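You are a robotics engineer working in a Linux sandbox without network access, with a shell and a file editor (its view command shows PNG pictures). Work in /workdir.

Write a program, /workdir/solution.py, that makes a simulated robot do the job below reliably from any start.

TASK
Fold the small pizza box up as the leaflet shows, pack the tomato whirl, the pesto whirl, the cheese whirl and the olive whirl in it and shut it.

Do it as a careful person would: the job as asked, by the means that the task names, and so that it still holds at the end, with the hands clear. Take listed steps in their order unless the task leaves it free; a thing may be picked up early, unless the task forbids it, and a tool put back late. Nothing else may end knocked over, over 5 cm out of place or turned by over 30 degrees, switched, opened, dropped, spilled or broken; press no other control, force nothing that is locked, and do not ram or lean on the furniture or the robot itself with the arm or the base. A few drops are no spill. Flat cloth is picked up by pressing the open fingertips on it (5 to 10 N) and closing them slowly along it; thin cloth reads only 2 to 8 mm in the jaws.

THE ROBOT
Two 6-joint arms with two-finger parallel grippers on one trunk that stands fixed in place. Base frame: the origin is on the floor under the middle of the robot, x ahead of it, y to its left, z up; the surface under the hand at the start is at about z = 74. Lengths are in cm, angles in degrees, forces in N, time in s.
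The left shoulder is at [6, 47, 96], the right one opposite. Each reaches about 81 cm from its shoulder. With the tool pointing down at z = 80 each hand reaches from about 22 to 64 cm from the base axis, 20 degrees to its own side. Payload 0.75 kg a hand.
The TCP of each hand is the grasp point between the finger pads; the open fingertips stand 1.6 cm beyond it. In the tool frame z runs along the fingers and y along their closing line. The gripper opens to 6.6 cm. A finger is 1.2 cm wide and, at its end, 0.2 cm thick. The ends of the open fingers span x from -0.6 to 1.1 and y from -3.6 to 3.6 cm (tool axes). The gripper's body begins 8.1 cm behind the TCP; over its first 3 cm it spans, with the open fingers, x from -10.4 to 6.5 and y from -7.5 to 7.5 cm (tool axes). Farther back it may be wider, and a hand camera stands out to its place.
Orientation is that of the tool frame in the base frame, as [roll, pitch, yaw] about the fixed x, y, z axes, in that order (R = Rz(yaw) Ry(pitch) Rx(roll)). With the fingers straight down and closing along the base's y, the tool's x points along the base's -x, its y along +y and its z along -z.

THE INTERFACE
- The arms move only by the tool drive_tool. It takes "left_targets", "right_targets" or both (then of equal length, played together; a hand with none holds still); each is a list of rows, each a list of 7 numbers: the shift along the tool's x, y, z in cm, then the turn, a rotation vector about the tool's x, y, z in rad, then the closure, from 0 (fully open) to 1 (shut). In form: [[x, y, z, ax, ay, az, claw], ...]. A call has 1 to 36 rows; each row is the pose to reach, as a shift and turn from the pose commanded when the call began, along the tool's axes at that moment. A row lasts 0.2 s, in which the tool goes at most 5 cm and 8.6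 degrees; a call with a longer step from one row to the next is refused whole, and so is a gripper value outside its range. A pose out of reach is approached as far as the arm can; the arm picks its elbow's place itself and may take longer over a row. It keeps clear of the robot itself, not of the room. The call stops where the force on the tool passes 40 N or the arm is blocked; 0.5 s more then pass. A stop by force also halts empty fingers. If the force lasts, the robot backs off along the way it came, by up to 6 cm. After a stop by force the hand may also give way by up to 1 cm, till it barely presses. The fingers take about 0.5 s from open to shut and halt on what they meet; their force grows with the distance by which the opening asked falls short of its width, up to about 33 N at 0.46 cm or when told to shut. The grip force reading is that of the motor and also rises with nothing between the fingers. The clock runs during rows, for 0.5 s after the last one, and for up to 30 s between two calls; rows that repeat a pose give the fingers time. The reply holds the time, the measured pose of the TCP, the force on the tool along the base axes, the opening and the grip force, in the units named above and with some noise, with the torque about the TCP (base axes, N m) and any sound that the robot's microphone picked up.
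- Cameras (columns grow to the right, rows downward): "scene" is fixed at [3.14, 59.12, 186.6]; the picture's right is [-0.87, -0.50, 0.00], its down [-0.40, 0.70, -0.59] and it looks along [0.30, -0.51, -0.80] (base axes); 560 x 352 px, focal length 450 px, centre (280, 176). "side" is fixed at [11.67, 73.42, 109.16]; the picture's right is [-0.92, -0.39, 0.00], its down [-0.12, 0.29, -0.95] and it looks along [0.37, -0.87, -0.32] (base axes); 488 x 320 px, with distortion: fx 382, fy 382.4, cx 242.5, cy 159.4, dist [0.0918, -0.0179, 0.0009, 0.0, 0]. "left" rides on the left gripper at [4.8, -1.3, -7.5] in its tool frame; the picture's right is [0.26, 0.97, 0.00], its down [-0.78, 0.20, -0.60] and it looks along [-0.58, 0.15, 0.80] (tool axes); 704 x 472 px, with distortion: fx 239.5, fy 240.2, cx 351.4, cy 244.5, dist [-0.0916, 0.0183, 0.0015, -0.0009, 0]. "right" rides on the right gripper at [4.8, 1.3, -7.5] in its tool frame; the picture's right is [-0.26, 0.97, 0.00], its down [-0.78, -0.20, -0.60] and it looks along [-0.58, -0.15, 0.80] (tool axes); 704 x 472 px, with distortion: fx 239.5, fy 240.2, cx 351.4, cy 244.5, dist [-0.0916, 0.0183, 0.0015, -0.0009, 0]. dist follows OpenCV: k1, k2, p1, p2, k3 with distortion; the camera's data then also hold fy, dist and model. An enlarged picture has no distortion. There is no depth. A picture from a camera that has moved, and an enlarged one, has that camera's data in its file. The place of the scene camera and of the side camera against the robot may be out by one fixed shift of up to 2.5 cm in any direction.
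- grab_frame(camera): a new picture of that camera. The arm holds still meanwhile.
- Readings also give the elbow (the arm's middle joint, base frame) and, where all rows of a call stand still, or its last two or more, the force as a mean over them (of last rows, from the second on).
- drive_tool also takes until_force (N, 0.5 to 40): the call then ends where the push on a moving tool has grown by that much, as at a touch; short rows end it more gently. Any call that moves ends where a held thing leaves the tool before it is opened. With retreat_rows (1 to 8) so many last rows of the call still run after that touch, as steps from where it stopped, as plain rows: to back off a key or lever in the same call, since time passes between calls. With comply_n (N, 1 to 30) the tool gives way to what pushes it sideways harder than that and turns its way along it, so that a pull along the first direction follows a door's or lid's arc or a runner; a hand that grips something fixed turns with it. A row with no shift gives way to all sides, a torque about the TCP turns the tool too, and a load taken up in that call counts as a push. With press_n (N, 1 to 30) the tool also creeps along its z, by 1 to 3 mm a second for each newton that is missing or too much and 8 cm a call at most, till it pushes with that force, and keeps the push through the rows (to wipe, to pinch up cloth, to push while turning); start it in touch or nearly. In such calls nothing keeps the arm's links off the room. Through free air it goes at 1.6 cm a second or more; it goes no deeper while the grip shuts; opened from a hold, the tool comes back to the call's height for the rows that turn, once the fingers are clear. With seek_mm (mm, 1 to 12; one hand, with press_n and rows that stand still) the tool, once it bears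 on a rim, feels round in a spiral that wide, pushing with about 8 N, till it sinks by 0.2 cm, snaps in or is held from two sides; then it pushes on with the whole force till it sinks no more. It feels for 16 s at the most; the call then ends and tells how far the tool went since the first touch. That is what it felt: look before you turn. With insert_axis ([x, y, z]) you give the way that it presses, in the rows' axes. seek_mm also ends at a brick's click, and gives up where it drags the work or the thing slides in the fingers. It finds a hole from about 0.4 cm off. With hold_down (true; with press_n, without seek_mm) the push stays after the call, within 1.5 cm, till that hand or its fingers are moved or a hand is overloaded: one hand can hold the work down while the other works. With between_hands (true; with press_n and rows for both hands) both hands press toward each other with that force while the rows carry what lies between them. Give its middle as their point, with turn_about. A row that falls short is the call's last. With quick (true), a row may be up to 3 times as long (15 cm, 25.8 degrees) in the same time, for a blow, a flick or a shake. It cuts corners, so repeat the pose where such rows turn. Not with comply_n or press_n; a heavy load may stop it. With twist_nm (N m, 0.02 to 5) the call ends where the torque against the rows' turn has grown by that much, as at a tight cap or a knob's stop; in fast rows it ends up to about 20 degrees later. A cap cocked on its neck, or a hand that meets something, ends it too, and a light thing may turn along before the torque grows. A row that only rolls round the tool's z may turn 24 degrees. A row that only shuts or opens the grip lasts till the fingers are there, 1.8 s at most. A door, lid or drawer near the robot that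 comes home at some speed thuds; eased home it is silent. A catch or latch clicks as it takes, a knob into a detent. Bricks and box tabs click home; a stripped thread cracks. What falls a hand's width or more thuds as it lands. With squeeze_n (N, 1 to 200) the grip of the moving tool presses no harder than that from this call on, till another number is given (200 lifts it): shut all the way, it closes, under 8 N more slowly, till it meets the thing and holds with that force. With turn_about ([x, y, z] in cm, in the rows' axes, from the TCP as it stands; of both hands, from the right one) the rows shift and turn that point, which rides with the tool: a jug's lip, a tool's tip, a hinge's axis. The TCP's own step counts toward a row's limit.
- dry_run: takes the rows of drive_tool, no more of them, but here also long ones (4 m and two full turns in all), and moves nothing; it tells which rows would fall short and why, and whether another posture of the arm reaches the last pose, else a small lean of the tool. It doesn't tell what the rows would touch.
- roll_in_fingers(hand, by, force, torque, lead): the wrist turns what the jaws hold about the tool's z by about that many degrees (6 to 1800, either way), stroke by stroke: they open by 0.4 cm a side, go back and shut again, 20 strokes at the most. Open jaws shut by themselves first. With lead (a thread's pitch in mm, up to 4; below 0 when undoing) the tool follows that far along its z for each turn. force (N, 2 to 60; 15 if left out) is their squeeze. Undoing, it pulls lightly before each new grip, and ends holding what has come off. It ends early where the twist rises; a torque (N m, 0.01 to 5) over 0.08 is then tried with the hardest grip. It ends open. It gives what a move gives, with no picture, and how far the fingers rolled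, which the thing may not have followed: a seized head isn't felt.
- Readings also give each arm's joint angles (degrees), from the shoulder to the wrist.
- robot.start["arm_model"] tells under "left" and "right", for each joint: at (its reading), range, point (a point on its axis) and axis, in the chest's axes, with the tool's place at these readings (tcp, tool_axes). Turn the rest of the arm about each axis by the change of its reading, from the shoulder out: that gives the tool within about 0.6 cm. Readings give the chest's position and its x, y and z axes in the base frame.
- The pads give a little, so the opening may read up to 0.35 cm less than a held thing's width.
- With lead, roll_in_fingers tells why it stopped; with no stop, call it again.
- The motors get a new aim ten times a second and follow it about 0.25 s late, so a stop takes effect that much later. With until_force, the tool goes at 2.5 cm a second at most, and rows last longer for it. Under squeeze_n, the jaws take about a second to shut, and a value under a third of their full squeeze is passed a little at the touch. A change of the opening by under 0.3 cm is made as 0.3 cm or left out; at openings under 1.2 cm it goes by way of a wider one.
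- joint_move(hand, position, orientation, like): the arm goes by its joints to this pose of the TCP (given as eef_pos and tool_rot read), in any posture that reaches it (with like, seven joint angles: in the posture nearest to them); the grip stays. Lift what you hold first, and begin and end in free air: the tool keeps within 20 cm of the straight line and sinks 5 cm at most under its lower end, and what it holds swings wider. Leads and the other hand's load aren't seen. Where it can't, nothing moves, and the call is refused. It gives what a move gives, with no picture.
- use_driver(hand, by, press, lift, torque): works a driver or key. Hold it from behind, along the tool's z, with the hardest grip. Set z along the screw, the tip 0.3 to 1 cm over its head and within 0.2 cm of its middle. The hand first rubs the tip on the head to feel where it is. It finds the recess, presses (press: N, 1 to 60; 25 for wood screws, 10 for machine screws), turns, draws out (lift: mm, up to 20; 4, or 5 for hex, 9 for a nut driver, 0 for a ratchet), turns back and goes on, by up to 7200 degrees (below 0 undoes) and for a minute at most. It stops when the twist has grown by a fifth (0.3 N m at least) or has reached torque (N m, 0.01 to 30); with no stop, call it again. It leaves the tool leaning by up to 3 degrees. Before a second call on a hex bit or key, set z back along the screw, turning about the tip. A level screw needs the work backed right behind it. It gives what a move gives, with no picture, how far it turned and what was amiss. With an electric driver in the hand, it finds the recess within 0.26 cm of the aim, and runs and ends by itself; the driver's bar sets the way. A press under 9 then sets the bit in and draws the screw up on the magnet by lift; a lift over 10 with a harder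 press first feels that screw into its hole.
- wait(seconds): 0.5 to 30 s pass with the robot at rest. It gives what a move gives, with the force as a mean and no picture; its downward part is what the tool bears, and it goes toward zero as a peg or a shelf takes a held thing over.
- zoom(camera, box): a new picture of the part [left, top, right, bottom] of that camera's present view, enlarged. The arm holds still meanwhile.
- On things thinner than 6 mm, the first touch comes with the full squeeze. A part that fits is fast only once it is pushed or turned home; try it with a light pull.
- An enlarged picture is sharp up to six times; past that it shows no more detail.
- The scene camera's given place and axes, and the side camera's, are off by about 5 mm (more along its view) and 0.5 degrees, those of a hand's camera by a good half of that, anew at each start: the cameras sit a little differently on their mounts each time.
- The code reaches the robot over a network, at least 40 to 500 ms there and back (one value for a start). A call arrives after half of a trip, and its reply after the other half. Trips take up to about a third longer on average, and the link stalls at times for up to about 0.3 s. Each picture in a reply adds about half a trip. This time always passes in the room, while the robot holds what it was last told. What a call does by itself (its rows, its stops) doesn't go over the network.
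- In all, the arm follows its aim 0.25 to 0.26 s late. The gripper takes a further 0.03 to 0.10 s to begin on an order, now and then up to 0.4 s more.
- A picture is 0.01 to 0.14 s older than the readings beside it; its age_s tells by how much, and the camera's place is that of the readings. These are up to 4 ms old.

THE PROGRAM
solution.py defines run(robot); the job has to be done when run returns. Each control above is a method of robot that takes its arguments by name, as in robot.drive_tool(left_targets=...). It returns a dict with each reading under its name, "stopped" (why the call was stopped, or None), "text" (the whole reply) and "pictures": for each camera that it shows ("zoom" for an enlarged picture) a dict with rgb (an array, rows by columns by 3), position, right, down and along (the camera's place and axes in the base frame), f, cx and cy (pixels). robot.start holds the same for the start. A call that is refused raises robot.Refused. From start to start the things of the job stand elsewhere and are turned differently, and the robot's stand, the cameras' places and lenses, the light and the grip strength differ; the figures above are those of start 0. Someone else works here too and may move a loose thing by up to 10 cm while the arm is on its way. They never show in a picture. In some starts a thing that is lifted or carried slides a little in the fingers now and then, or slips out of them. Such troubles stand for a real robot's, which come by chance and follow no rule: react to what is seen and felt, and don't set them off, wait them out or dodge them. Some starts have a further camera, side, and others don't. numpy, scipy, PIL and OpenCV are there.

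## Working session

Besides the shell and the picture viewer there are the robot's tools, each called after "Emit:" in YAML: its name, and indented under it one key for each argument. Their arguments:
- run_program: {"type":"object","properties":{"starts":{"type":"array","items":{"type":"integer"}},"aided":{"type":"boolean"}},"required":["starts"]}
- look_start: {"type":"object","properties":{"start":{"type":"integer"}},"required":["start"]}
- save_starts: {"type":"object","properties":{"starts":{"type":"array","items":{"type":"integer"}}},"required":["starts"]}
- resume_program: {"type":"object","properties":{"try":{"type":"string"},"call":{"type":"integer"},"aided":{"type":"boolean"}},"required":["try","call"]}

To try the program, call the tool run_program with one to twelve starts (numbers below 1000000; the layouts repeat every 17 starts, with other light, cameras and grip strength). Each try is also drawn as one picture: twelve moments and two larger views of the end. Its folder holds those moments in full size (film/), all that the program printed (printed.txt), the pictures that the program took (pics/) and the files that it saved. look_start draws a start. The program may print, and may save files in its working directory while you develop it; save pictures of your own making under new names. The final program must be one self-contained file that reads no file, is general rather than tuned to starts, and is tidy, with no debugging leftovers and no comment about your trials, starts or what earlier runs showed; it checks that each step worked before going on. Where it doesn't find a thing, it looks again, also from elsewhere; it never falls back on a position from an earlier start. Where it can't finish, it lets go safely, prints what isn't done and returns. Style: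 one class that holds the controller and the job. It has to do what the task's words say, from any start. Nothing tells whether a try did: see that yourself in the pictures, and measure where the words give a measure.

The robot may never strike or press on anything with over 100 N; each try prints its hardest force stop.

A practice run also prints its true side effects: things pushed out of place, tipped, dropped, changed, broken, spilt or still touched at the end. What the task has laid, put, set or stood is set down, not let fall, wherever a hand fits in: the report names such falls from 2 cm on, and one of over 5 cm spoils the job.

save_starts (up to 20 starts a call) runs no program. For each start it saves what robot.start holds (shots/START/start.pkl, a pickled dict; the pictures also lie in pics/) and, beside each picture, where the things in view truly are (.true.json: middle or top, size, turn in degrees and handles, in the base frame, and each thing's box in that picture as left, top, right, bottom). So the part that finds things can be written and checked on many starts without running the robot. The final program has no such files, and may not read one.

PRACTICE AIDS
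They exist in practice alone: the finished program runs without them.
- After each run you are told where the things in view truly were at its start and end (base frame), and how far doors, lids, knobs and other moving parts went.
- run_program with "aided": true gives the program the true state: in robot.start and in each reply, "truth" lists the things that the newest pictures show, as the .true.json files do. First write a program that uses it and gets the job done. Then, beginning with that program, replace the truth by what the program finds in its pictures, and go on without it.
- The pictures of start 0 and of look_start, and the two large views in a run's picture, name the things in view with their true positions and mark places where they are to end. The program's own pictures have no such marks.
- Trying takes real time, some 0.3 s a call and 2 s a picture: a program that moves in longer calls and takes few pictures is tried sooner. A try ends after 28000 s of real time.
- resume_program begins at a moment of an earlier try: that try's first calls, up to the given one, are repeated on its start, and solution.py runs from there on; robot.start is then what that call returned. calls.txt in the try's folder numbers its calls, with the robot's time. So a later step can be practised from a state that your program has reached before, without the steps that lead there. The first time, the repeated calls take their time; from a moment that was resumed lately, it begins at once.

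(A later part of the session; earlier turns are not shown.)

View /workdir/pics/m.png

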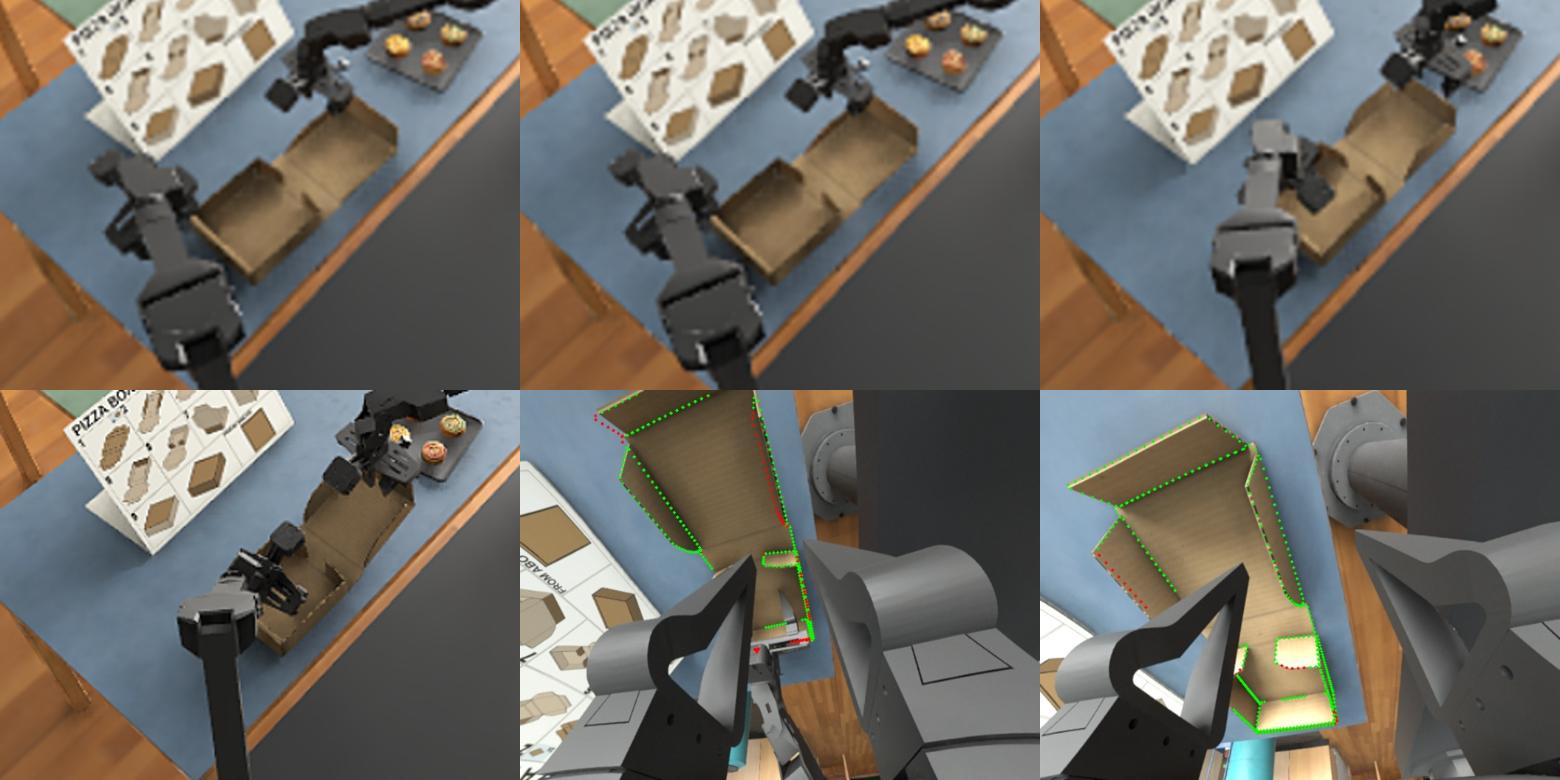

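```bash
cd /workdir && ls && cat p0_head.py p1_arm.py
```

```text
__pycache__
build.sh
dev.py
job.py
lg
lg2
mont.py
old
outl.npy
p0_head.py
p1_arm.py
p2_box.py
p3_see.py
p4_job.py
p9_tail.py
pics
runs
shots
solution.py
start0
t1.py
t2.py
"""Fold the small pizza box as its leaflet shows, pack the four whirls in it and shut it.

Lengths are in cm, angles in degrees and forces in N. The box frame has its origin under the
middle of the base, x toward the right side wall, y toward the lid and z up.
"""
import re
from types import SimpleNamespace

import cv2
import numpy as np
from scipy.spatial.transform import Rotation

HANDS = ("left", "right")
UP = np.array([0.0, 0.0, 1.0])
DOWN = np.diag([-1.0, 1.0, -1.0])

# The gripper and the arm.
OPEN = 6.6
TIP = np.array([0.3, 0.0, 1.6])
FINGER = np.array([[1.56, 1.37, -1.4], [0.99, -0.02, 1.6], [-0.01, -0.03, 1.6], [-1.04, 0.23, -1.4]])
JOINTS = [0, 1, 3, 4, 5, 6]
STICTION = np.array([0.16, 1.08, 0.5, 0.18, 0.28, 0.2])
WEIGHT, WEIGHT_BEHIND = 9.5, 18.4
STIFFNESS = np.array([230.0, 205.0, 300.0, 36.0, 108.0, 36.0])

# The blank: name, parent, a point of the crease, the way out from it, and the right half's outline.
CARD = 0.3
SPINE = [
    ("base", None, (0, 0), (0, 1), [(8.15, -8.65), (8.15, 8.65)]),
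    ("front", "base", (0, -8.65), (0, -1), [(8.3, -8.65), (8.3, -13.75)]),
    ("top", "front", (0, -13.75), (0, -1), [(7.9, -13.75), (7.9, -14.5)]),
    ("inner", "top", (0, -14.5), (0, -1),
     [(7.9, -14.5), (7.6, -19.5), (6.2, -19.5), (6.1, -19.8), (2.9, -19.8), (2.8, -19.5)]),
    ("back", "base", (0, 8.65), (0, 1), [(8.15, 8.65), (8.15, 13.75)]),
    ("lid", "back", (0, 13.75), (0, 1), [(7.7, 13.75), (7.7, 14.35), (7.7, 29.3), (7.7, 30.05)]),
    ("flap", "lid", (0, 30.05), (0, 1), [(7.15, 30.05), (6.05, 34.35)]),
]
PAIRS = [
    ("side", "base", (8.15, 0), (1, 0), [(8.15, -8.33), (13.25, -8.33), (13.25, 8.33), (8.15, 8.33)]),
    ("front ear", "side", (10.8, -8.33), (0, -1),
     [(8.44, -8.33), (13.1, -8.33), (13.1, -12.4), (12.1, -14.35), (8.44, -14.35)]),
    ("back ear", "side", (10.8, 8.33), (0, 1),
     [(8.44, 8.33), (13.1, 8.33), (13.1, 12.15), (12.1, 14.15), (8.44, 14.15)]),
    ("wing", "lid", (7.7, 22), (1, 0),
     [(7.7, 14.35), (8.7, 14.6), (9.6, 15.35), (10.8, 16.8), (12, 19.1), (12, 27.75), (7.7, 29.3)]),
]
SLOT = [(2.65, -8.33), (6.35, -8.33), (6.35, -7.87), (2.65, -7.87)]
SIDES = {"right": 1, "left": -1}

# What is estimated: each arm's joint offsets, the box's place and turn, and the angle of each crease.
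OFFSETS = {"left": slice(0, 6), "right": slice(6, 12)}
PLACE, TURN, FOLDS = slice(12, 15), slice(15, 18), slice(18, 33)


class Stuck(Exception):
    """A step could not be done."""


class PizzaBoxJob:
    def __init__(self, robot):
        self.robot = robot
        self.reading = robot.start
        self.random = np.random.default_rng(0)
        self.state = np.zeros(FOLDS.stop)
        self.state[PLACE] = 40, 10, 74
        self.spread = np.diag(np.r_[[1.5, 1.5, 1.5, 2.5, 3, 3.5] * 2, 30, 30, 0.3, 0.1, 0.1, 90, [0.2] * 15] ** 2)
        self.build_blank()
        self.arms = {hand: self.build_arm(hand) for hand in HANDS}
        for hand in HANDS:
            self.resume(hand)

    # ------------------------------------------------------------------ geometry

    @staticmethod
    def rot(axis, degrees=1.0):
        return cv2.Rodrigues(np.radians(np.asarray(axis, float) * degrees))[0]

    @staticmethod
    def rotvec(matrix):
        return Rotation.from_matrix(matrix).as_rotvec(degrees=True)

    @staticmethod
    def unit(vector):
        return vector / (np.linalg.norm(vector, axis=-1, keepdims=True) + 1e-9)

    @staticmethod
    def wrap(degrees):
        return (degrees + 180) % 360 - 180

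    def pointing(self, yaw, lean=0.0, toward=0.0):
        """Fingers down and turned by yaw, then leant so that the tips point toward an azimuth."""
        return self.rot(self.rot(UP, toward) @ [0, -1, 0], lean) @ self.rot(UP, yaw) @ DOWN

    # ------------------------------------------------------------------ the arms

    def build_arm(self, hand):
        model = self.reading["arm_model"][hand]
        chest, axes = np.array(self.reading["chest position"]), np.array(self.reading["chest axes"])
        return SimpleNamespace(
            zero=np.array(model["at"])[JOINTS],
            limits=np.array(model["range"])[JOINTS].T,
            points=np.array(model["point"])[JOINTS] @ axes + chest,
            axes=self.unit(np.array(model["axis"])[JOINTS] @ axes),
            tcp=np.array(model["tcp"]) @ axes + chest,
            frame=Rotation.from_matrix((np.array(model["tool_axes"]) @ axes).T).as_matrix(),
            gap=OPEN, mount=np.zeros(6), cast=None)

    def joints(self, hand):
        return np.array(self.reading[hand + "_joint angles"], float)[JOINTS]

    def forward(self, hand, joints):
        """The fingertips' middle, the tool's axes, and each joint's point and axis."""
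        arm = self.arms[hand]
        turn, shift, points, axes = np.eye(3), np.zeros(3), [], []
        for point, axis, angle in zip(arm.points, arm.axes, joints - arm.zero):
            points.append(turn @ point + shift)
            axes.append(turn @ axis)
            turn = turn @ self.rot(axis, angle)
            shift = points[-1] - turn @ point
        frame = turn @ arm.frame
        return turn @ arm.tcp + shift + frame @ TIP, frame, np.array(points), np.array(axes)

    def inverse(self, hand, tip, frame, seed, margin=0.0):
        """The joint readings at which the hand truly has this pose, and by how much they miss it."""
        low, high = self.arms[hand].limits
        offsets, joints = self.state[OFFSETS[hand]], np.array(seed, float)
        for _ in range(40):
            at, axes_now, points, axes = self.forward(hand, joints + offsets)
            error = np.r_[tip - at, 0.35 * self.rotvec(frame @ axes_now.T)]
            if np.abs(error).max() < 2e-3:
                break
            slope = np.c_[np.radians(np.cross(axes, at - points)), 0.35 * axes].T
            step = slope.T @ np.linalg.solve(slope @ slope.T + 1e-4 * np.eye(6), error)
            joints = np.clip(joints + step * min(1, 17 / np.abs(step).max()), low + margin, high - margin)
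        return joints, np.linalg.norm(error)

    def posture(self, hand, goal):
        """Joint angles for a pose, found afresh, and by how much they miss it."""
        arm = self.arms[hand]
        seed = np.array([0.0, 20, 70, 0, 85, 0])
        bearing = [np.degrees(np.arctan2(*(point - arm.points[0])[1::-1]))
                   for point in (self.forward(hand, seed)[0], goal.tip - 20 * goal.frame[:, 2])]
        seed[0] = np.sign(arm.axes[0, 2]) * self.wrap(bearing[1] - bearing[0])
        return min((self.inverse(hand, goal.tip, goal.frame, seed + [0, 0, 0, 0, 0, roll], 3) for roll in (0, 110, -110)),
                   key=lambda found: round(found[1], 1))

    def strain(self, hand, goals):
        """How awkward a path is: the worst miss, and else how near the wrist comes to the end of its roll."""
        joints, worst = self.posture(hand, goals[0])[0], 0
        for goal in goals:
            joints, miss = self.inverse(hand, goal.tip, goal.frame, joints, 3)
            worst = max(worst, 100 * miss + abs(joints[5]))
        return worst

    def pose(self, hand):
        """Where the fingertips' middle and the tool's axes truly are."""
        return self.forward(hand, self.joints(hand) + self.state[OFFSETS[hand]])[:2]

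    def opening(self, hand):
        return self.reading[hand + "_opening"]

    @staticmethod
    def goal(tip=None, frame=None, gap=None, push=(0, 0, 0), finger=0.0, rest=0):
        """A pose and opening to reach, the force to exert there at this place along the jaws, and rows to stay."""
        return SimpleNamespace(tip=tip, frame=frame, gap=gap, push=np.array(push, float), finger=finger, rest=rest)

    def lead(self, hand, joints, wrench=np.zeros(6)):
        """How far the soft joints must be told ahead to bear the hand and exert this force and torque."""
        tip, frame, points, axes = self.forward(hand, joints + self.state[OFFSETS[hand]])
        wrench = wrench + WEIGHT * np.r_[UP, np.cross(UP, WEIGHT_BEHIND * frame[:, 2])]
        return np.degrees(np.c_[np.cross(axes, tip - points), axes] @ wrench / 100 / STIFFNESS)

    def resume(self, hand):
        """Take up an arm that has been told to stay where it is."""
        arm = self.arms[hand]
        arm.aim, arm.sense, arm.load, arm.gain = self.joints(hand), np.zeros(6), np.zeros(6), 0.8
        tip, frame = self.forward(hand, arm.aim + 0.75 * self.lead(hand, arm.aim))[:2]
        arm.sent = tip - frame @ TIP, frame

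    def plan(self, hand, goals, step, turn, hold):
        """Rows of joint angles, with the lead that the soft and sticky joints need to get there."""
        arm = self.arms[hand]
        offsets = self.state[OFFSETS[hand]]
        joints, sense, load, gap = arm.aim, arm.sense, arm.load, arm.gap
        tip, frame = self.forward(hand, joints + offsets)[:2]
        rows, before = [], joints + self.lead(hand, joints, load)
        for goal in goals:
            end_tip = tip if goal.tip is None else np.array(goal.tip, float)
            end_frame = frame if goal.frame is None else goal.frame
            end_gap = gap if goal.gap is None else goal.gap
            swing = self.rotvec(end_frame @ frame.T)
            end_load = np.r_[goal.push, np.cross(end_frame[:, 1] * goal.finger, goal.push)]
            count = int(np.ceil(max(1, np.linalg.norm(end_tip - tip) / step, np.linalg.norm(swing) / turn,
                                    np.linalg.norm(end_load[:3] - load[:3]) / 5)))
            for part in np.arange(1, count + 1) / count:
                at = tip + part * (end_tip - tip)
                wrench = load + part * (end_load - load)
                reached, miss = self.inverse(hand, at, self.rot(swing, part) @ frame, joints)
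                if miss > 0.5:
                    raise Stuck(f"the {hand} hand can't reach {np.round(at, 1)}")
                lead = self.lead(hand, reached, wrench)
                sense = np.clip(sense + (reached + lead - before) / 0.15, -1, 1)
                joints, before = reached, reached + lead
                rows.append(SimpleNamespace(aim=joints, sense=sense, load=wrench, gap=gap + part * (end_gap - gap),
                                            joints=before + STICTION * sense))
            rows += rows[-1:] * goal.rest
            tip, frame, gap, load = end_tip, end_frame, end_gap, end_load
        rows += rows[-1:] * max(hold, int(gap != arm.gap))
        gaps = [arm.gap] + [row.gap for row in rows]
        return [SimpleNamespace(**{**vars(row), "gap": late}) for row, late in zip(rows, gaps)]

    def steps(self, hand, rows):
        """The tool poses to command for these rows, none too far from the one before."""
        queue, (last_tcp, last_frame) = [], self.arms[hand].sent
        for row in rows:
            tip, frame = self.forward(hand, row.joints)[:2]
            shift, swing = tip - frame @ TIP - last_tcp, self.rotvec(frame @ last_frame.T)
            count = int(np.ceil(max(1, np.linalg.norm(shift) / 4.8, np.linalg.norm(swing) / 8.3)))
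            for part in np.arange(1, count + 1) / count:
                queue.append((last_tcp + part * shift, self.rot(swing, part) @ last_frame, row))
            last_tcp, last_frame = queue[-1][:2]
        return queue

    def move(self, hand, *goals, step=2.5, turn=6.0, hold=0, carrying=False, **options):
        """Go through the goals. False if the hand was stopped on the way or lost what it was carrying."""
        arm = self.arms[hand]
        queue = self.steps(hand, self.plan(hand, goals, step, turn, hold))
        while queue:
            chunk, (origin, axes) = queue[:36], arm.sent
            rows = [np.r_[(tcp - origin) @ axes, np.radians(self.rotvec(axes.T @ frame)),
                          np.clip(1 - row.gap / OPEN, 0, 1)].tolist() for tcp, frame, row in chunk]
            self.reading = self.robot.drive_tool(**{hand + "_targets": rows}, **options)
            stopped = self.reading["stopped"]
            number = re.search(r"row (\d+)", stopped or "")
            done = min(int(number.group(1)), len(chunk)) if number else len(chunk)
            (tcp, frame, row), queue = chunk[done - 1], queue[done:]
            arm.sent, arm.aim, arm.sense, arm.load, arm.gap = (tcp, frame), row.aim, row.sense, row.load, row.gap
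            if stopped:
                self.resume(hand)
                if carrying or "left the tool" not in stopped:
                    return False
                queue = self.steps(hand, [row] + [entry[2] for entry in queue])
        return "out of reach" not in self.reading["text"]

    def settle(self, hand, tip, frame=None, gap=None, within=0.2, **options):
        """Reach a pose in free air exactly, and learn what pose the arm was truly told."""
        arm, goals = self.arms[hand], []
        if frame is not None:
            change = self.posture(hand, self.goal(tip, frame))[0] - arm.aim
            start, count = self.pose(hand)[0], int(abs(change[5]) / 60)
            for part in np.arange(1, count + 1) / (count + 1):
                midway = self.forward(hand, arm.aim + part * change + self.state[OFFSETS[hand]])[1]
                goals.append(self.goal(start + part * (tip - start), midway))
        for _ in range(3):
            if not self.move(hand, *goals, self.goal(tip, frame, gap), turn=8, **options):
                return False
            goals = []
            (aimed, aimed_frame), (now, now_frame) = (self.forward(hand, q)[:2] for q in (arm.aim, self.joints(hand)))
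            miss, arm.aim = np.linalg.norm(now - aimed), self.joints(hand)
            if miss > 3:
                return False
            tcp, sent = arm.sent
            turned = self.rot(self.rotvec(now_frame @ aimed_frame.T), arm.gain) @ sent
            arm.sent, arm.gain = (tcp + (sent - turned) @ TIP + arm.gain * (now - aimed), turned), max(0.7 * arm.gain, 0.4)
            if miss < within:
                break
        return True
```

```bash
cd /workdir && cat p2_box.py p3_see.py
```

```text
    # ------------------------------------------------------------------ the box

    def build_blank(self):
        """The panels, a map of which one covers each spot of the flat blank, and points along their edges."""
        panels = [(name, parent, crease, out, np.array(half + [(-x, y) for x, y in half[::-1]], float))
                  for name, parent, crease, out, half in SPINE]
        for side, sign in SIDES.items():
            flip = np.array([sign, 1.0])
            panels += [(f"{side} {name}", f"{side} side" if parent == "side" else parent, flip * crease, flip * out,
                        flip * outline) for name, parent, crease, out, outline in PAIRS]
        self.index = {panel[0]: i for i, panel in enumerate(panels)}
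        self.parent = [self.index.get(panel[1], -1) for panel in panels]
        self.crease = np.array([[*panel[2], CARD / 2] for panel in panels])
        self.outward = np.array([[*panel[3], 0.0] for panel in panels])
        self.hinge = np.cross(self.outward, UP)
        self.carried = np.zeros((len(panels), len(panels)), bool)
        self.sheet = np.full((1200, 600), -1, np.int16)
        for i, panel in enumerate(panels):
            cv2.fillPoly(self.sheet, [np.round((panel[4] + [15, 22]) * 320).astype(np.int32)], i, shift=4)
            if i:
                self.carried[i] = self.carried[self.parent[i]]
                self.carried[i, i] = True
        loops = [(i, panel[4], 1) for i, panel in enumerate(panels)]
        loops += [(0, np.array(SLOT) * [sign, 1], -1) for sign in SIDES.values()]
        rows = []
        for i, corners, solid in loops:
            following = np.roll(corners, -1, 0)
            way = solid * np.sign(np.sum(corners[:, 0] * following[:, 1] - corners[:, 1] * following[:, 0]))
            for start, end in zip(corners, following):
                length, along = np.linalg.norm(end - start), self.unit(end - start)
                out, count = way * np.array([along[1], -along[0]]), round(length / 0.7)
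                for k in range(count):
                    point = start + (k + 0.5) / count * (end - start)
                    other = self.panel_at(point + 0.08 * out)
                    fold = -1 if other < 0 else other if self.parent[other] == i else i if self.parent[i] == other else -1
                    rows.append([i, fold, *point, 0, *along, 0, *out, 0, length / count])
        rows = np.array(rows)
        self.rim = SimpleNamespace(panel=rows[:, 0].astype(int), fold=rows[:, 1].astype(int), point=rows[:, 2:5],
                                   along=rows[:, 5:8], out=rows[:, 8:11], length=rows[:, 11])

    def panel_at(self, flat):
        cell = np.clip(np.round((flat[..., :2] + [15, 22]) * 20), 0, [599, 1199]).astype(int)
        return self.sheet[cell[..., 1], cell[..., 0]]

    def panel_frames(self, state):
        """The turn and shift that take each panel from the flat blank to its place in the room."""
        roll, pitch, yaw = state[TURN]
        turns, shifts = [self.rot([roll, pitch, 0]) @ self.rot(UP, yaw)], [state[PLACE]]
        for i, angle in list(enumerate(state[FOLDS]))[1:]:
            parent = self.parent[i]
            turns.append(turns[parent] @ self.rot(self.hinge[i], angle))
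            shifts.append(shifts[parent] + (turns[parent] - turns[i]) @ self.crease[i])
        return np.array(turns), np.array(shifts)

    @property
    def yaw(self):
        return self.state[TURN][2]

    def way(self, x, y, z=0.0):
        """A direction of the box frame in the room."""
        return self.rot(UP, self.yaw) @ [x, y, z]

    def spot(self, x, y, z=0.0):
        """A point of the box frame in the room."""
        return self.state[PLACE] + self.way(x, y, z)

    def placed(self, name, flat, angles=()):
        """Where a point of a panel is, and how the panel is turned, were these creases at these angles."""
        state = self.state.copy()
        for crease, angle in dict(angles).items():
            state[FOLDS.start + self.index[crease]] = angle
        turns, shifts = self.panel_frames(state)
        turn = turns[self.index[name]]
        return turn @ [*flat, CARD / 2] + shifts[self.index[name]], turn

    def angle(self, *names):
        return sum(self.state[FOLDS][self.index[name]] for name in names)

    def expect(self, name, angle, doubt):
        """Forget what was seen of a crease."""
        i = FOLDS.start + self.index[name]
        self.state[i] = angle
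        self.spread[i], self.spread[:, i] = 0, 0
        self.spread[i, i] = doubt ** 2

    def disturb(self, shift=1.0, turn=4.0, folds=0.7):
        """Allow for the box having been touched."""
        self.spread += np.diag(np.r_[np.zeros(12), shift, shift, 0, 0, 0, turn, 0, [folds] * 14] ** 2)

    # ------------------------------------------------------------------ seeing

    def take(self, hand):
        """A new picture of a hand's camera."""
        return self.prepare(hand, self.robot.grab_frame(camera=hand)["pictures"][hand])

    def prepare(self, hand, picture):
        """A picture's colours and its camera's place on the tool."""
        joints = self.joints(hand)
        tip, frame = self.forward(hand, joints)[:2]
        axes = Rotation.from_matrix(np.array([picture[key] for key in ("right", "down", "along")]).T).as_matrix()
        logs = np.log(cv2.GaussianBlur(picture["rgb"].astype(np.float32), (0, 0), 0.7) + 6)
        view = SimpleNamespace(
            hand=hand, joints=joints, rgb=picture["rgb"], gap=self.opening(hand), size=np.array(logs.shape[1::-1]),
            seat=(np.array(picture["position"]) - tip) @ frame + TIP, sight=frame.T @ axes,
            focal=np.array([picture["f"], picture.get("fy") or picture["f"]]),
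            centre=np.array([picture["cx"], picture["cy"]], float),
            lens=np.zeros(5) if picture.get("dist") is None else np.array(picture["dist"], float),
            light=logs.mean(2), warm=logs[..., 0] - logs[..., 2])
        arm = self.arms[hand]
        if arm.cast is None:
            arm.cast = np.clip(np.median(view.warm[-60:, np.r_[:90, -90:0]]), -0.15, 0.15)
        view.warm -= arm.cast
        view.card = np.clip((view.warm - np.interp(view.light, np.log([190, 230]), [0.12, 0.03])) / 0.1, 0, 1)
        view.free = 1 - cv2.dilate(self.dark_parts(view) | self.own_fingers(view), np.ones((7, 7)))
        view.layers = np.dstack([view.light, view.warm, view.card, view.free]).astype(np.float32)
        return view

    @staticmethod
    def dark_parts(view):
        """Broad, dark and colourless patches: the arms and the tray."""
        dark = ((np.abs(cv2.blur(view.warm, (3, 3))) < 0.17) & (view.light < np.log(95))).astype(np.uint8)
        dark = cv2.morphologyEx(dark, cv2.MORPH_OPEN, np.ones((3, 3)))
        dark = cv2.morphologyEx(dark, cv2.MORPH_CLOSE, np.ones((5, 5)))
        count, patches = cv2.connectedComponents(dark)
        broad = np.zeros(count, np.uint8)
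        broad[np.unique(patches[cv2.morphologyEx(dark, cv2.MORPH_OPEN, np.ones((15, 15))) > 0])] = 1
        return broad[patches]

    def own_fingers(self, view):
        mask = np.zeros(view.light.shape, np.uint8)
        camera = self.on_tool(view, self.arms[view.hand].mount)
        for sign in (1, -1):
            outer, first, second, inner = self.project(view, camera, (FINGER + [0, view.gap / 2, 0]) * [1, sign, 1])
            wedge = [first + 700 * self.unit(outer - first), first, second, second + 700 * self.unit(inner - second)]
            cv2.fillConvexPoly(mask, np.round(wedge).astype(np.int32), 1)
        return mask

    def on_tool(self, view, mount):
        return view.seat + mount[:3], self.rot(mount[3:]) @ view.sight

    def camera(self, view, state):
        """Where the camera truly was, its axes, and the points and axes of the joints that carried it."""
        tip, frame, points, axes = self.forward(view.hand, view.joints + state[OFFSETS[view.hand]])
        seat, sight = self.on_tool(view, self.arms[view.hand].mount)
        return tip + frame @ (seat - TIP), frame @ sight, points, axes

    @staticmethod
    def project(view, camera, points):
        local = (points - camera[0]) @ camera[1]
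        depth = np.maximum(local[..., 2], 0.05)
        x, y = local[..., 0] / depth, local[..., 1] / depth
        k1, k2, p1, p2, k3 = view.lens
        r = np.minimum(x * x + y * y, 6)
        bent = [x * k + 2 * p1 * x * y + p2 * (r + 2 * x * x), y * k + p1 * (r + 2 * y * y) + 2 * p2 * x * y]
        return np.stack(bent, -1) * view.focal + view.centre

    @staticmethod
    def sample(layer, pixels):
        pixels = np.clip(pixels, -9, 9999).astype(np.float32)
        return cv2.remap(layer, pixels[..., 0], pixels[..., 1], cv2.INTER_LINEAR)

    def find_mount(self, view):
        """How the camera sits on the hand, from the outlines of the two open fingers."""
        points, tangents = [], []
        for sign in (1, -1):
            corners = (FINGER + [0, view.gap / 2, 0]) * [1, sign, 1]
            for start, end, count in zip(corners, corners[1:], (10, 4, 10)):
                points += [start + (k + 1) / (count + 1) * (end - start) for k in range(count)]
                tangents += [sign * (end - start)] * count
        points, tangents = np.array(points), np.array(tangents)
        grey, doubt, best = np.exp(view.light), np.array([0.35, 0.35, 0.45, 0.3, 0.3, 0.3]), (-1, None)
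        for attempt in range(8):
            mount = self.random.normal(0, doubt) * (attempt > 0)
            for reach in (20, 14, 8, 5, 3, 2):
                pixels = self.project(view, self.on_tool(view, mount), points)
                along = self.unit(self.project(view, self.on_tool(view, mount), points + 0.01 * tangents) - pixels)
                normal, steps = along[:, ::-1] * [-1, 1], np.arange(-reach, reach + 0.1, 0.25)
                profile = self.sample(grey, pixels[:, None] + steps[:, None] * normal[:, None])
                rise = (profile[:, 4:] - profile[:, :-4]) / (profile[:, :-4] + 20)
                miss, strength = steps[2:-2][rise.argmax(1)], np.clip(rise.max(1) / 0.15, 0, 1)
                slope = np.array([((self.project(view, self.on_tool(view, mount + 0.01 * unit), points) - pixels)
                                   * normal).sum(1) * 100 for unit in np.eye(6)]).T
                step = np.zeros(6)
                for _ in range(4):
                    weight = strength / (1 + ((slope @ step - miss) / (0.3 * reach)) ** 2)
                    step = np.linalg.solve(slope.T @ (slope * weight[:, None]) + np.diag(doubt ** -2),
                                           slope.T @ (weight * miss) - mount / doubt ** 2)
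                mount = mount + step
            best = max(best, (weight.mean(), mount), key=lambda fit: fit[0])
        return best

    def edges(self, view, state, panels, reach):
        """Where these panels' edges should show, and how much like an edge the picture is across each."""
        rim, camera = self.rim, self.camera(view, state)
        turns, shifts = self.panel_frames(state)
        eye = np.einsum("pij,pi->pj", turns, camera[0] - shifts)
        face = CARD * (eye[:, 2] > CARD / 2)
        fold = np.where(rim.fold >= 0, state[FOLDS][rim.fold], 0)
        i = np.flatnonzero(panels[rim.panel] & ((rim.fold < 0) | (fold > 25)))
        own = rim.panel[i]
        inset = face[own] / 2 * np.tan(np.radians(np.clip(fold[i], 0, 130)) / 2)
        flat = rim.point[i] + face[own, None] * UP - inset[:, None] * rim.out[i]
        points = np.einsum("nij,nj->ni", turns[own], flat) + shifts[own]
        pixels = self.project(view, camera, points)
        local = (points[None] - shifts[:, None]) @ turns - eye[:, None]
        part = (face - eye[:, 2])[:, None] / (local[..., 2] + 1e-9)
        hidden = self.panel_at(eye[:, None] + part[..., None] * local) == np.arange(len(turns))[:, None]
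        hidden &= (part > 0) & ((1 - part) * np.linalg.norm(points - camera[0], axis=1) > 0.25)
        shown = ~hidden.any(0) & ((pixels > 4) & (pixels < view.size - 5)).all(1)
        if shown.sum() < 2:
            return None
        i, own, points, pixels = i[shown], own[shown], points[shown], pixels[shown]
        moves = np.stack([self.project(view, camera, points + 0.01 * unit) - pixels for unit in np.eye(3)], 2) * 100
        along = np.einsum("nij,njk,nk->ni", moves, turns[own], rim.along[i]) * rim.length[i, None]
        normal = self.unit(along)[:, ::-1] * [1, -1]
        slope = np.einsum("ni,nij->nj", normal, moves)
        outward = np.sign(np.einsum("nj,njk,nk->n", slope, turns[own], rim.out[i]))[:, None]
        normal, slope, steps = normal * outward, slope * outward, np.arange(-reach - 3, reach + 4)
        line = pixels[:, None] + steps[:, None] * normal[:, None]
        profile = sum(self.sample(view.layers, line + k * along[:, None]) for k in (-0.3, 0, 0.3)) / 3
        change = np.linalg.norm(profile[:, 2:, :2] - profile[:, :-2, :2], axis=2) / 0.1
        middle = change[:, 2:-2]
        peak = np.clip(middle / (np.maximum(change[:, 1:-3], change[:, 3:-1]) + 1e-6), 0, 1) ** 4
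        free = np.minimum(profile[:, :-6, 3], profile[:, 6:, 3]) > 0.99
        like = middle ** 2 / (1 + middle ** 2) * peak * (0.1 + 0.9 * profile[:, :-6, 2]) * free
        return SimpleNamespace(own=own, points=points, pixels=pixels, slope=slope, like=like, steps=steps[3:-3],
                               weight=np.clip(np.linalg.norm(along, axis=1) / 10, 0, 1), free=free[:, reach],
                               crease=rim.fold[i] >= 0, camera=camera, turns=turns, shifts=shifts)

    def agreement(self, view, state, panels, blur=1.5):
        """The evidence for these panels being there, and how much of their edges is in view."""
        edges = self.edges(view, state, panels, int(2 * blur) + 1)
        if edges is None:
            return 0.0, 0.0
        found = (edges.like * np.exp(-0.5 * (edges.steps / blur) ** 2)).max(1)
        weight = edges.weight * edges.free * np.where(edges.crease, 0.3, 1)
        return (weight * (found - 0.3)).sum(), weight.sum()

    def refine(self, view, state, panels, blurs):
        """Pull the model's edges onto the picture's, against what was known before."""
        prior = information = np.linalg.inv(self.spread)
        for blur in blurs:
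            edges = self.edges(view, state, panels, int(2.5 * blur) + 1)
            if edges is None:
                break
            odds = edges.like * np.exp(-0.5 * (edges.steps / blur) ** 2)
            total = odds.sum(1) + 1e-9
            miss = odds @ edges.steps / total
            scatter = odds @ edges.steps ** 2 / total - miss ** 2
            weight = 0.3 * edges.weight * total / (total + 0.3) / (scatter + 0.15 * blur ** 2 + 1)

            def swing(pivots, axes):
                arms = np.cross(edges.points[:, None] - pivots, edges.slope[:, None])
                return np.radians((arms * axes).sum(2))

            creases = np.einsum("pij,pj->pi", edges.turns, self.crease) + edges.shifts
            hinges = np.einsum("pij,pj->pi", edges.turns, self.hinge)
            slope = np.zeros((len(miss), len(state)))
            slope[:, OFFSETS[view.hand]] = -swing(*edges.camera[2:])
            slope[:, PLACE] = edges.slope
            slope[:, TURN] = swing(state[PLACE], np.eye(3))
            slope[:, FOLDS] = swing(creases, hinges) * self.carried[edges.own]
            step = np.zeros(len(state))
            for _ in range(3):
                robust = weight / (1 + ((slope @ step - miss) / (blur + 0.5)) ** 2)
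                information = slope.T @ (slope * robust[:, None]) + prior
                step = np.linalg.solve(information, slope.T @ (robust * miss) + prior @ (self.state - state))
            state = state + step
        return state, information

    def surprise(self, state):
        change = state - self.state
        return change @ np.linalg.solve(self.spread, change)

    def fit(self, view, starts=()):
        """Update the estimate from a picture. False if the box isn't found where it is expected."""
        doubts = np.sqrt(np.diag(self.spread)[FOLDS])
        loose = doubts > 6
        firm = ~self.carried[:, loose].any(1)
        everything = np.ones(len(loose), bool)
        if not len(starts):
            root = np.linalg.cholesky(self.spread)
            starts = [self.state + root @ self.random.normal(0, 1.2, len(root)) * (k > 0) for k in range(10)]
        fits = []
        for k, start in enumerate(starts):
            start = np.r_[start[:FOLDS.start], self.state[FOLDS]]
            state = self.refine(view, start, firm, (16, 12, 9, 6, 4, 3, 2))[0]
            evidence, amount = self.agreement(view, state, firm)
            fits.append((evidence - 0.3 * self.surprise(state), state))
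            if k >= 1 and max(fit[0] for fit in fits) > max(0.45 * amount, 25):
                break
        state = max(fits, key=lambda fit: fit[0])[1]
        for _ in range(2 if loose.sum() > 1 else 1):
            for i in np.flatnonzero(loose):
                later = loose & self.carried[:, i] & (np.arange(len(loose)) != i)
                panels = self.carried[:, i] & ~self.carried[:, later].any(1)
                mean = self.state[FOLDS][i]
                angles = np.arange(-40 if i in self.ears else 0, min(mean + 4 * doubts[i], 180), 2.5)
                scores = []
                for angle in angles:
                    state[FOLDS.start + i] = angle
                    odd = np.log1p(((angle - mean) / doubts[i]) ** 2)
                    scores.append(self.agreement(view, state, panels, 2.5)[0] - 0.5 * odd)
                state[FOLDS.start + i] = angles[np.argmax(scores)]
        state, information = self.refine(view, state, everything, (3, 2.5, 2, 1.5, 1.2))
        evidence, amount = self.agreement(view, state, everything)
        self.last_fit = state, evidence, amount, self.surprise(state)
        if evidence < max(8, 0.15 * amount):
            return False
        self.state, self.spread = state, np.linalg.inv(information)
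        return True

    @property
    def ears(self):
        return [i for name, i in self.index.items() if name.endswith("ear")]

    def candidates(self, view, reach, swing):
        """Likely places of the box around the expected one, by the card's colour in and around its outline."""
        upright = np.r_[self.state[:12], 0, 0, self.state[PLACE][2], 0, 0, 0, self.state[FOLDS]]
        turns, shifts = self.panel_frames(upright)
        rim, pick = self.rim, np.flatnonzero(self.rim.fold < 0)[::3]
        points, signs = [], []
        for offset in (-1.2, 1.2):
            flat, own = rim.point[pick] + offset * rim.out[pick], rim.panel[pick]
            placed = np.einsum("nij,nj->ni", turns[own], flat) + shifts[own]
            keep = (self.panel_at(flat) < 0) & (placed[:, 2] < shifts[0][2] + 1) if offset > 0 else own >= 0
            points.append(placed[keep])
            signs.append(np.full(keep.sum(), -np.sign(offset) / max(keep.sum(), 1)))
        points, signs = np.vstack(points), np.concatenate(signs)
        card = view.card * np.clip((0.95 - view.warm) / 0.15, 0, 1)
        layer = cv2.GaussianBlur(((2 * card - 1) * view.free).astype(np.float32), (0, 0), 3)
        grid = np.arange(-reach, reach + 0.1, 1.5)
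        places = np.stack(np.meshgrid(grid, grid, [0.0]), -1).reshape(-1, 3) + [*self.state[PLACE][:2], 0]
        camera, found = self.camera(view, self.state), []
        for yaw in self.yaw + np.arange(-swing, swing + 0.1, 6):
            pixels = self.project(view, camera, points @ self.rot(UP, yaw).T + places[:, None])
            scores = self.sample(layer, pixels) @ signs
            found.append((scores.max(), *places[scores.argmax(), :2], yaw))
        starts = []
        for _, x, y, yaw in sorted(found, reverse=True)[:8]:
            starts.append(self.state.copy())
            starts[-1][[PLACE.start, PLACE.start + 1, TURN.stop - 1]] = x, y, yaw
        return starts

    def look(self, hand):
        """Look at the box from where the hand is; if it has been moved, search for it."""
        view = self.take(hand)
        self.spread[OFFSETS[hand], OFFSETS[hand]] += np.diag([0.1, 0.1, 0.15, 0.3, 0.3, 0.2]) ** 2
        self.disturb(0.05, 0.2, 0.1)
        if self.fit(view):
            return True
        self.disturb(8, 20)
        return self.fit(view, self.candidates(view, 12, 36))

    def find_box(self):
        """Calibrate both cameras and find the flat blank."""
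        views = [self.prepare(hand, self.reading["pictures"][hand]) for hand in HANDS]
        for view in views:
            self.arms[view.hand].mount = self.find_mount(view)[1]
        self.state[TURN] = 0, 0, 180
        view = self.prepare("left", self.reading["pictures"]["left"])
        return self.fit(view, self.candidates(view, 27, 177))
```

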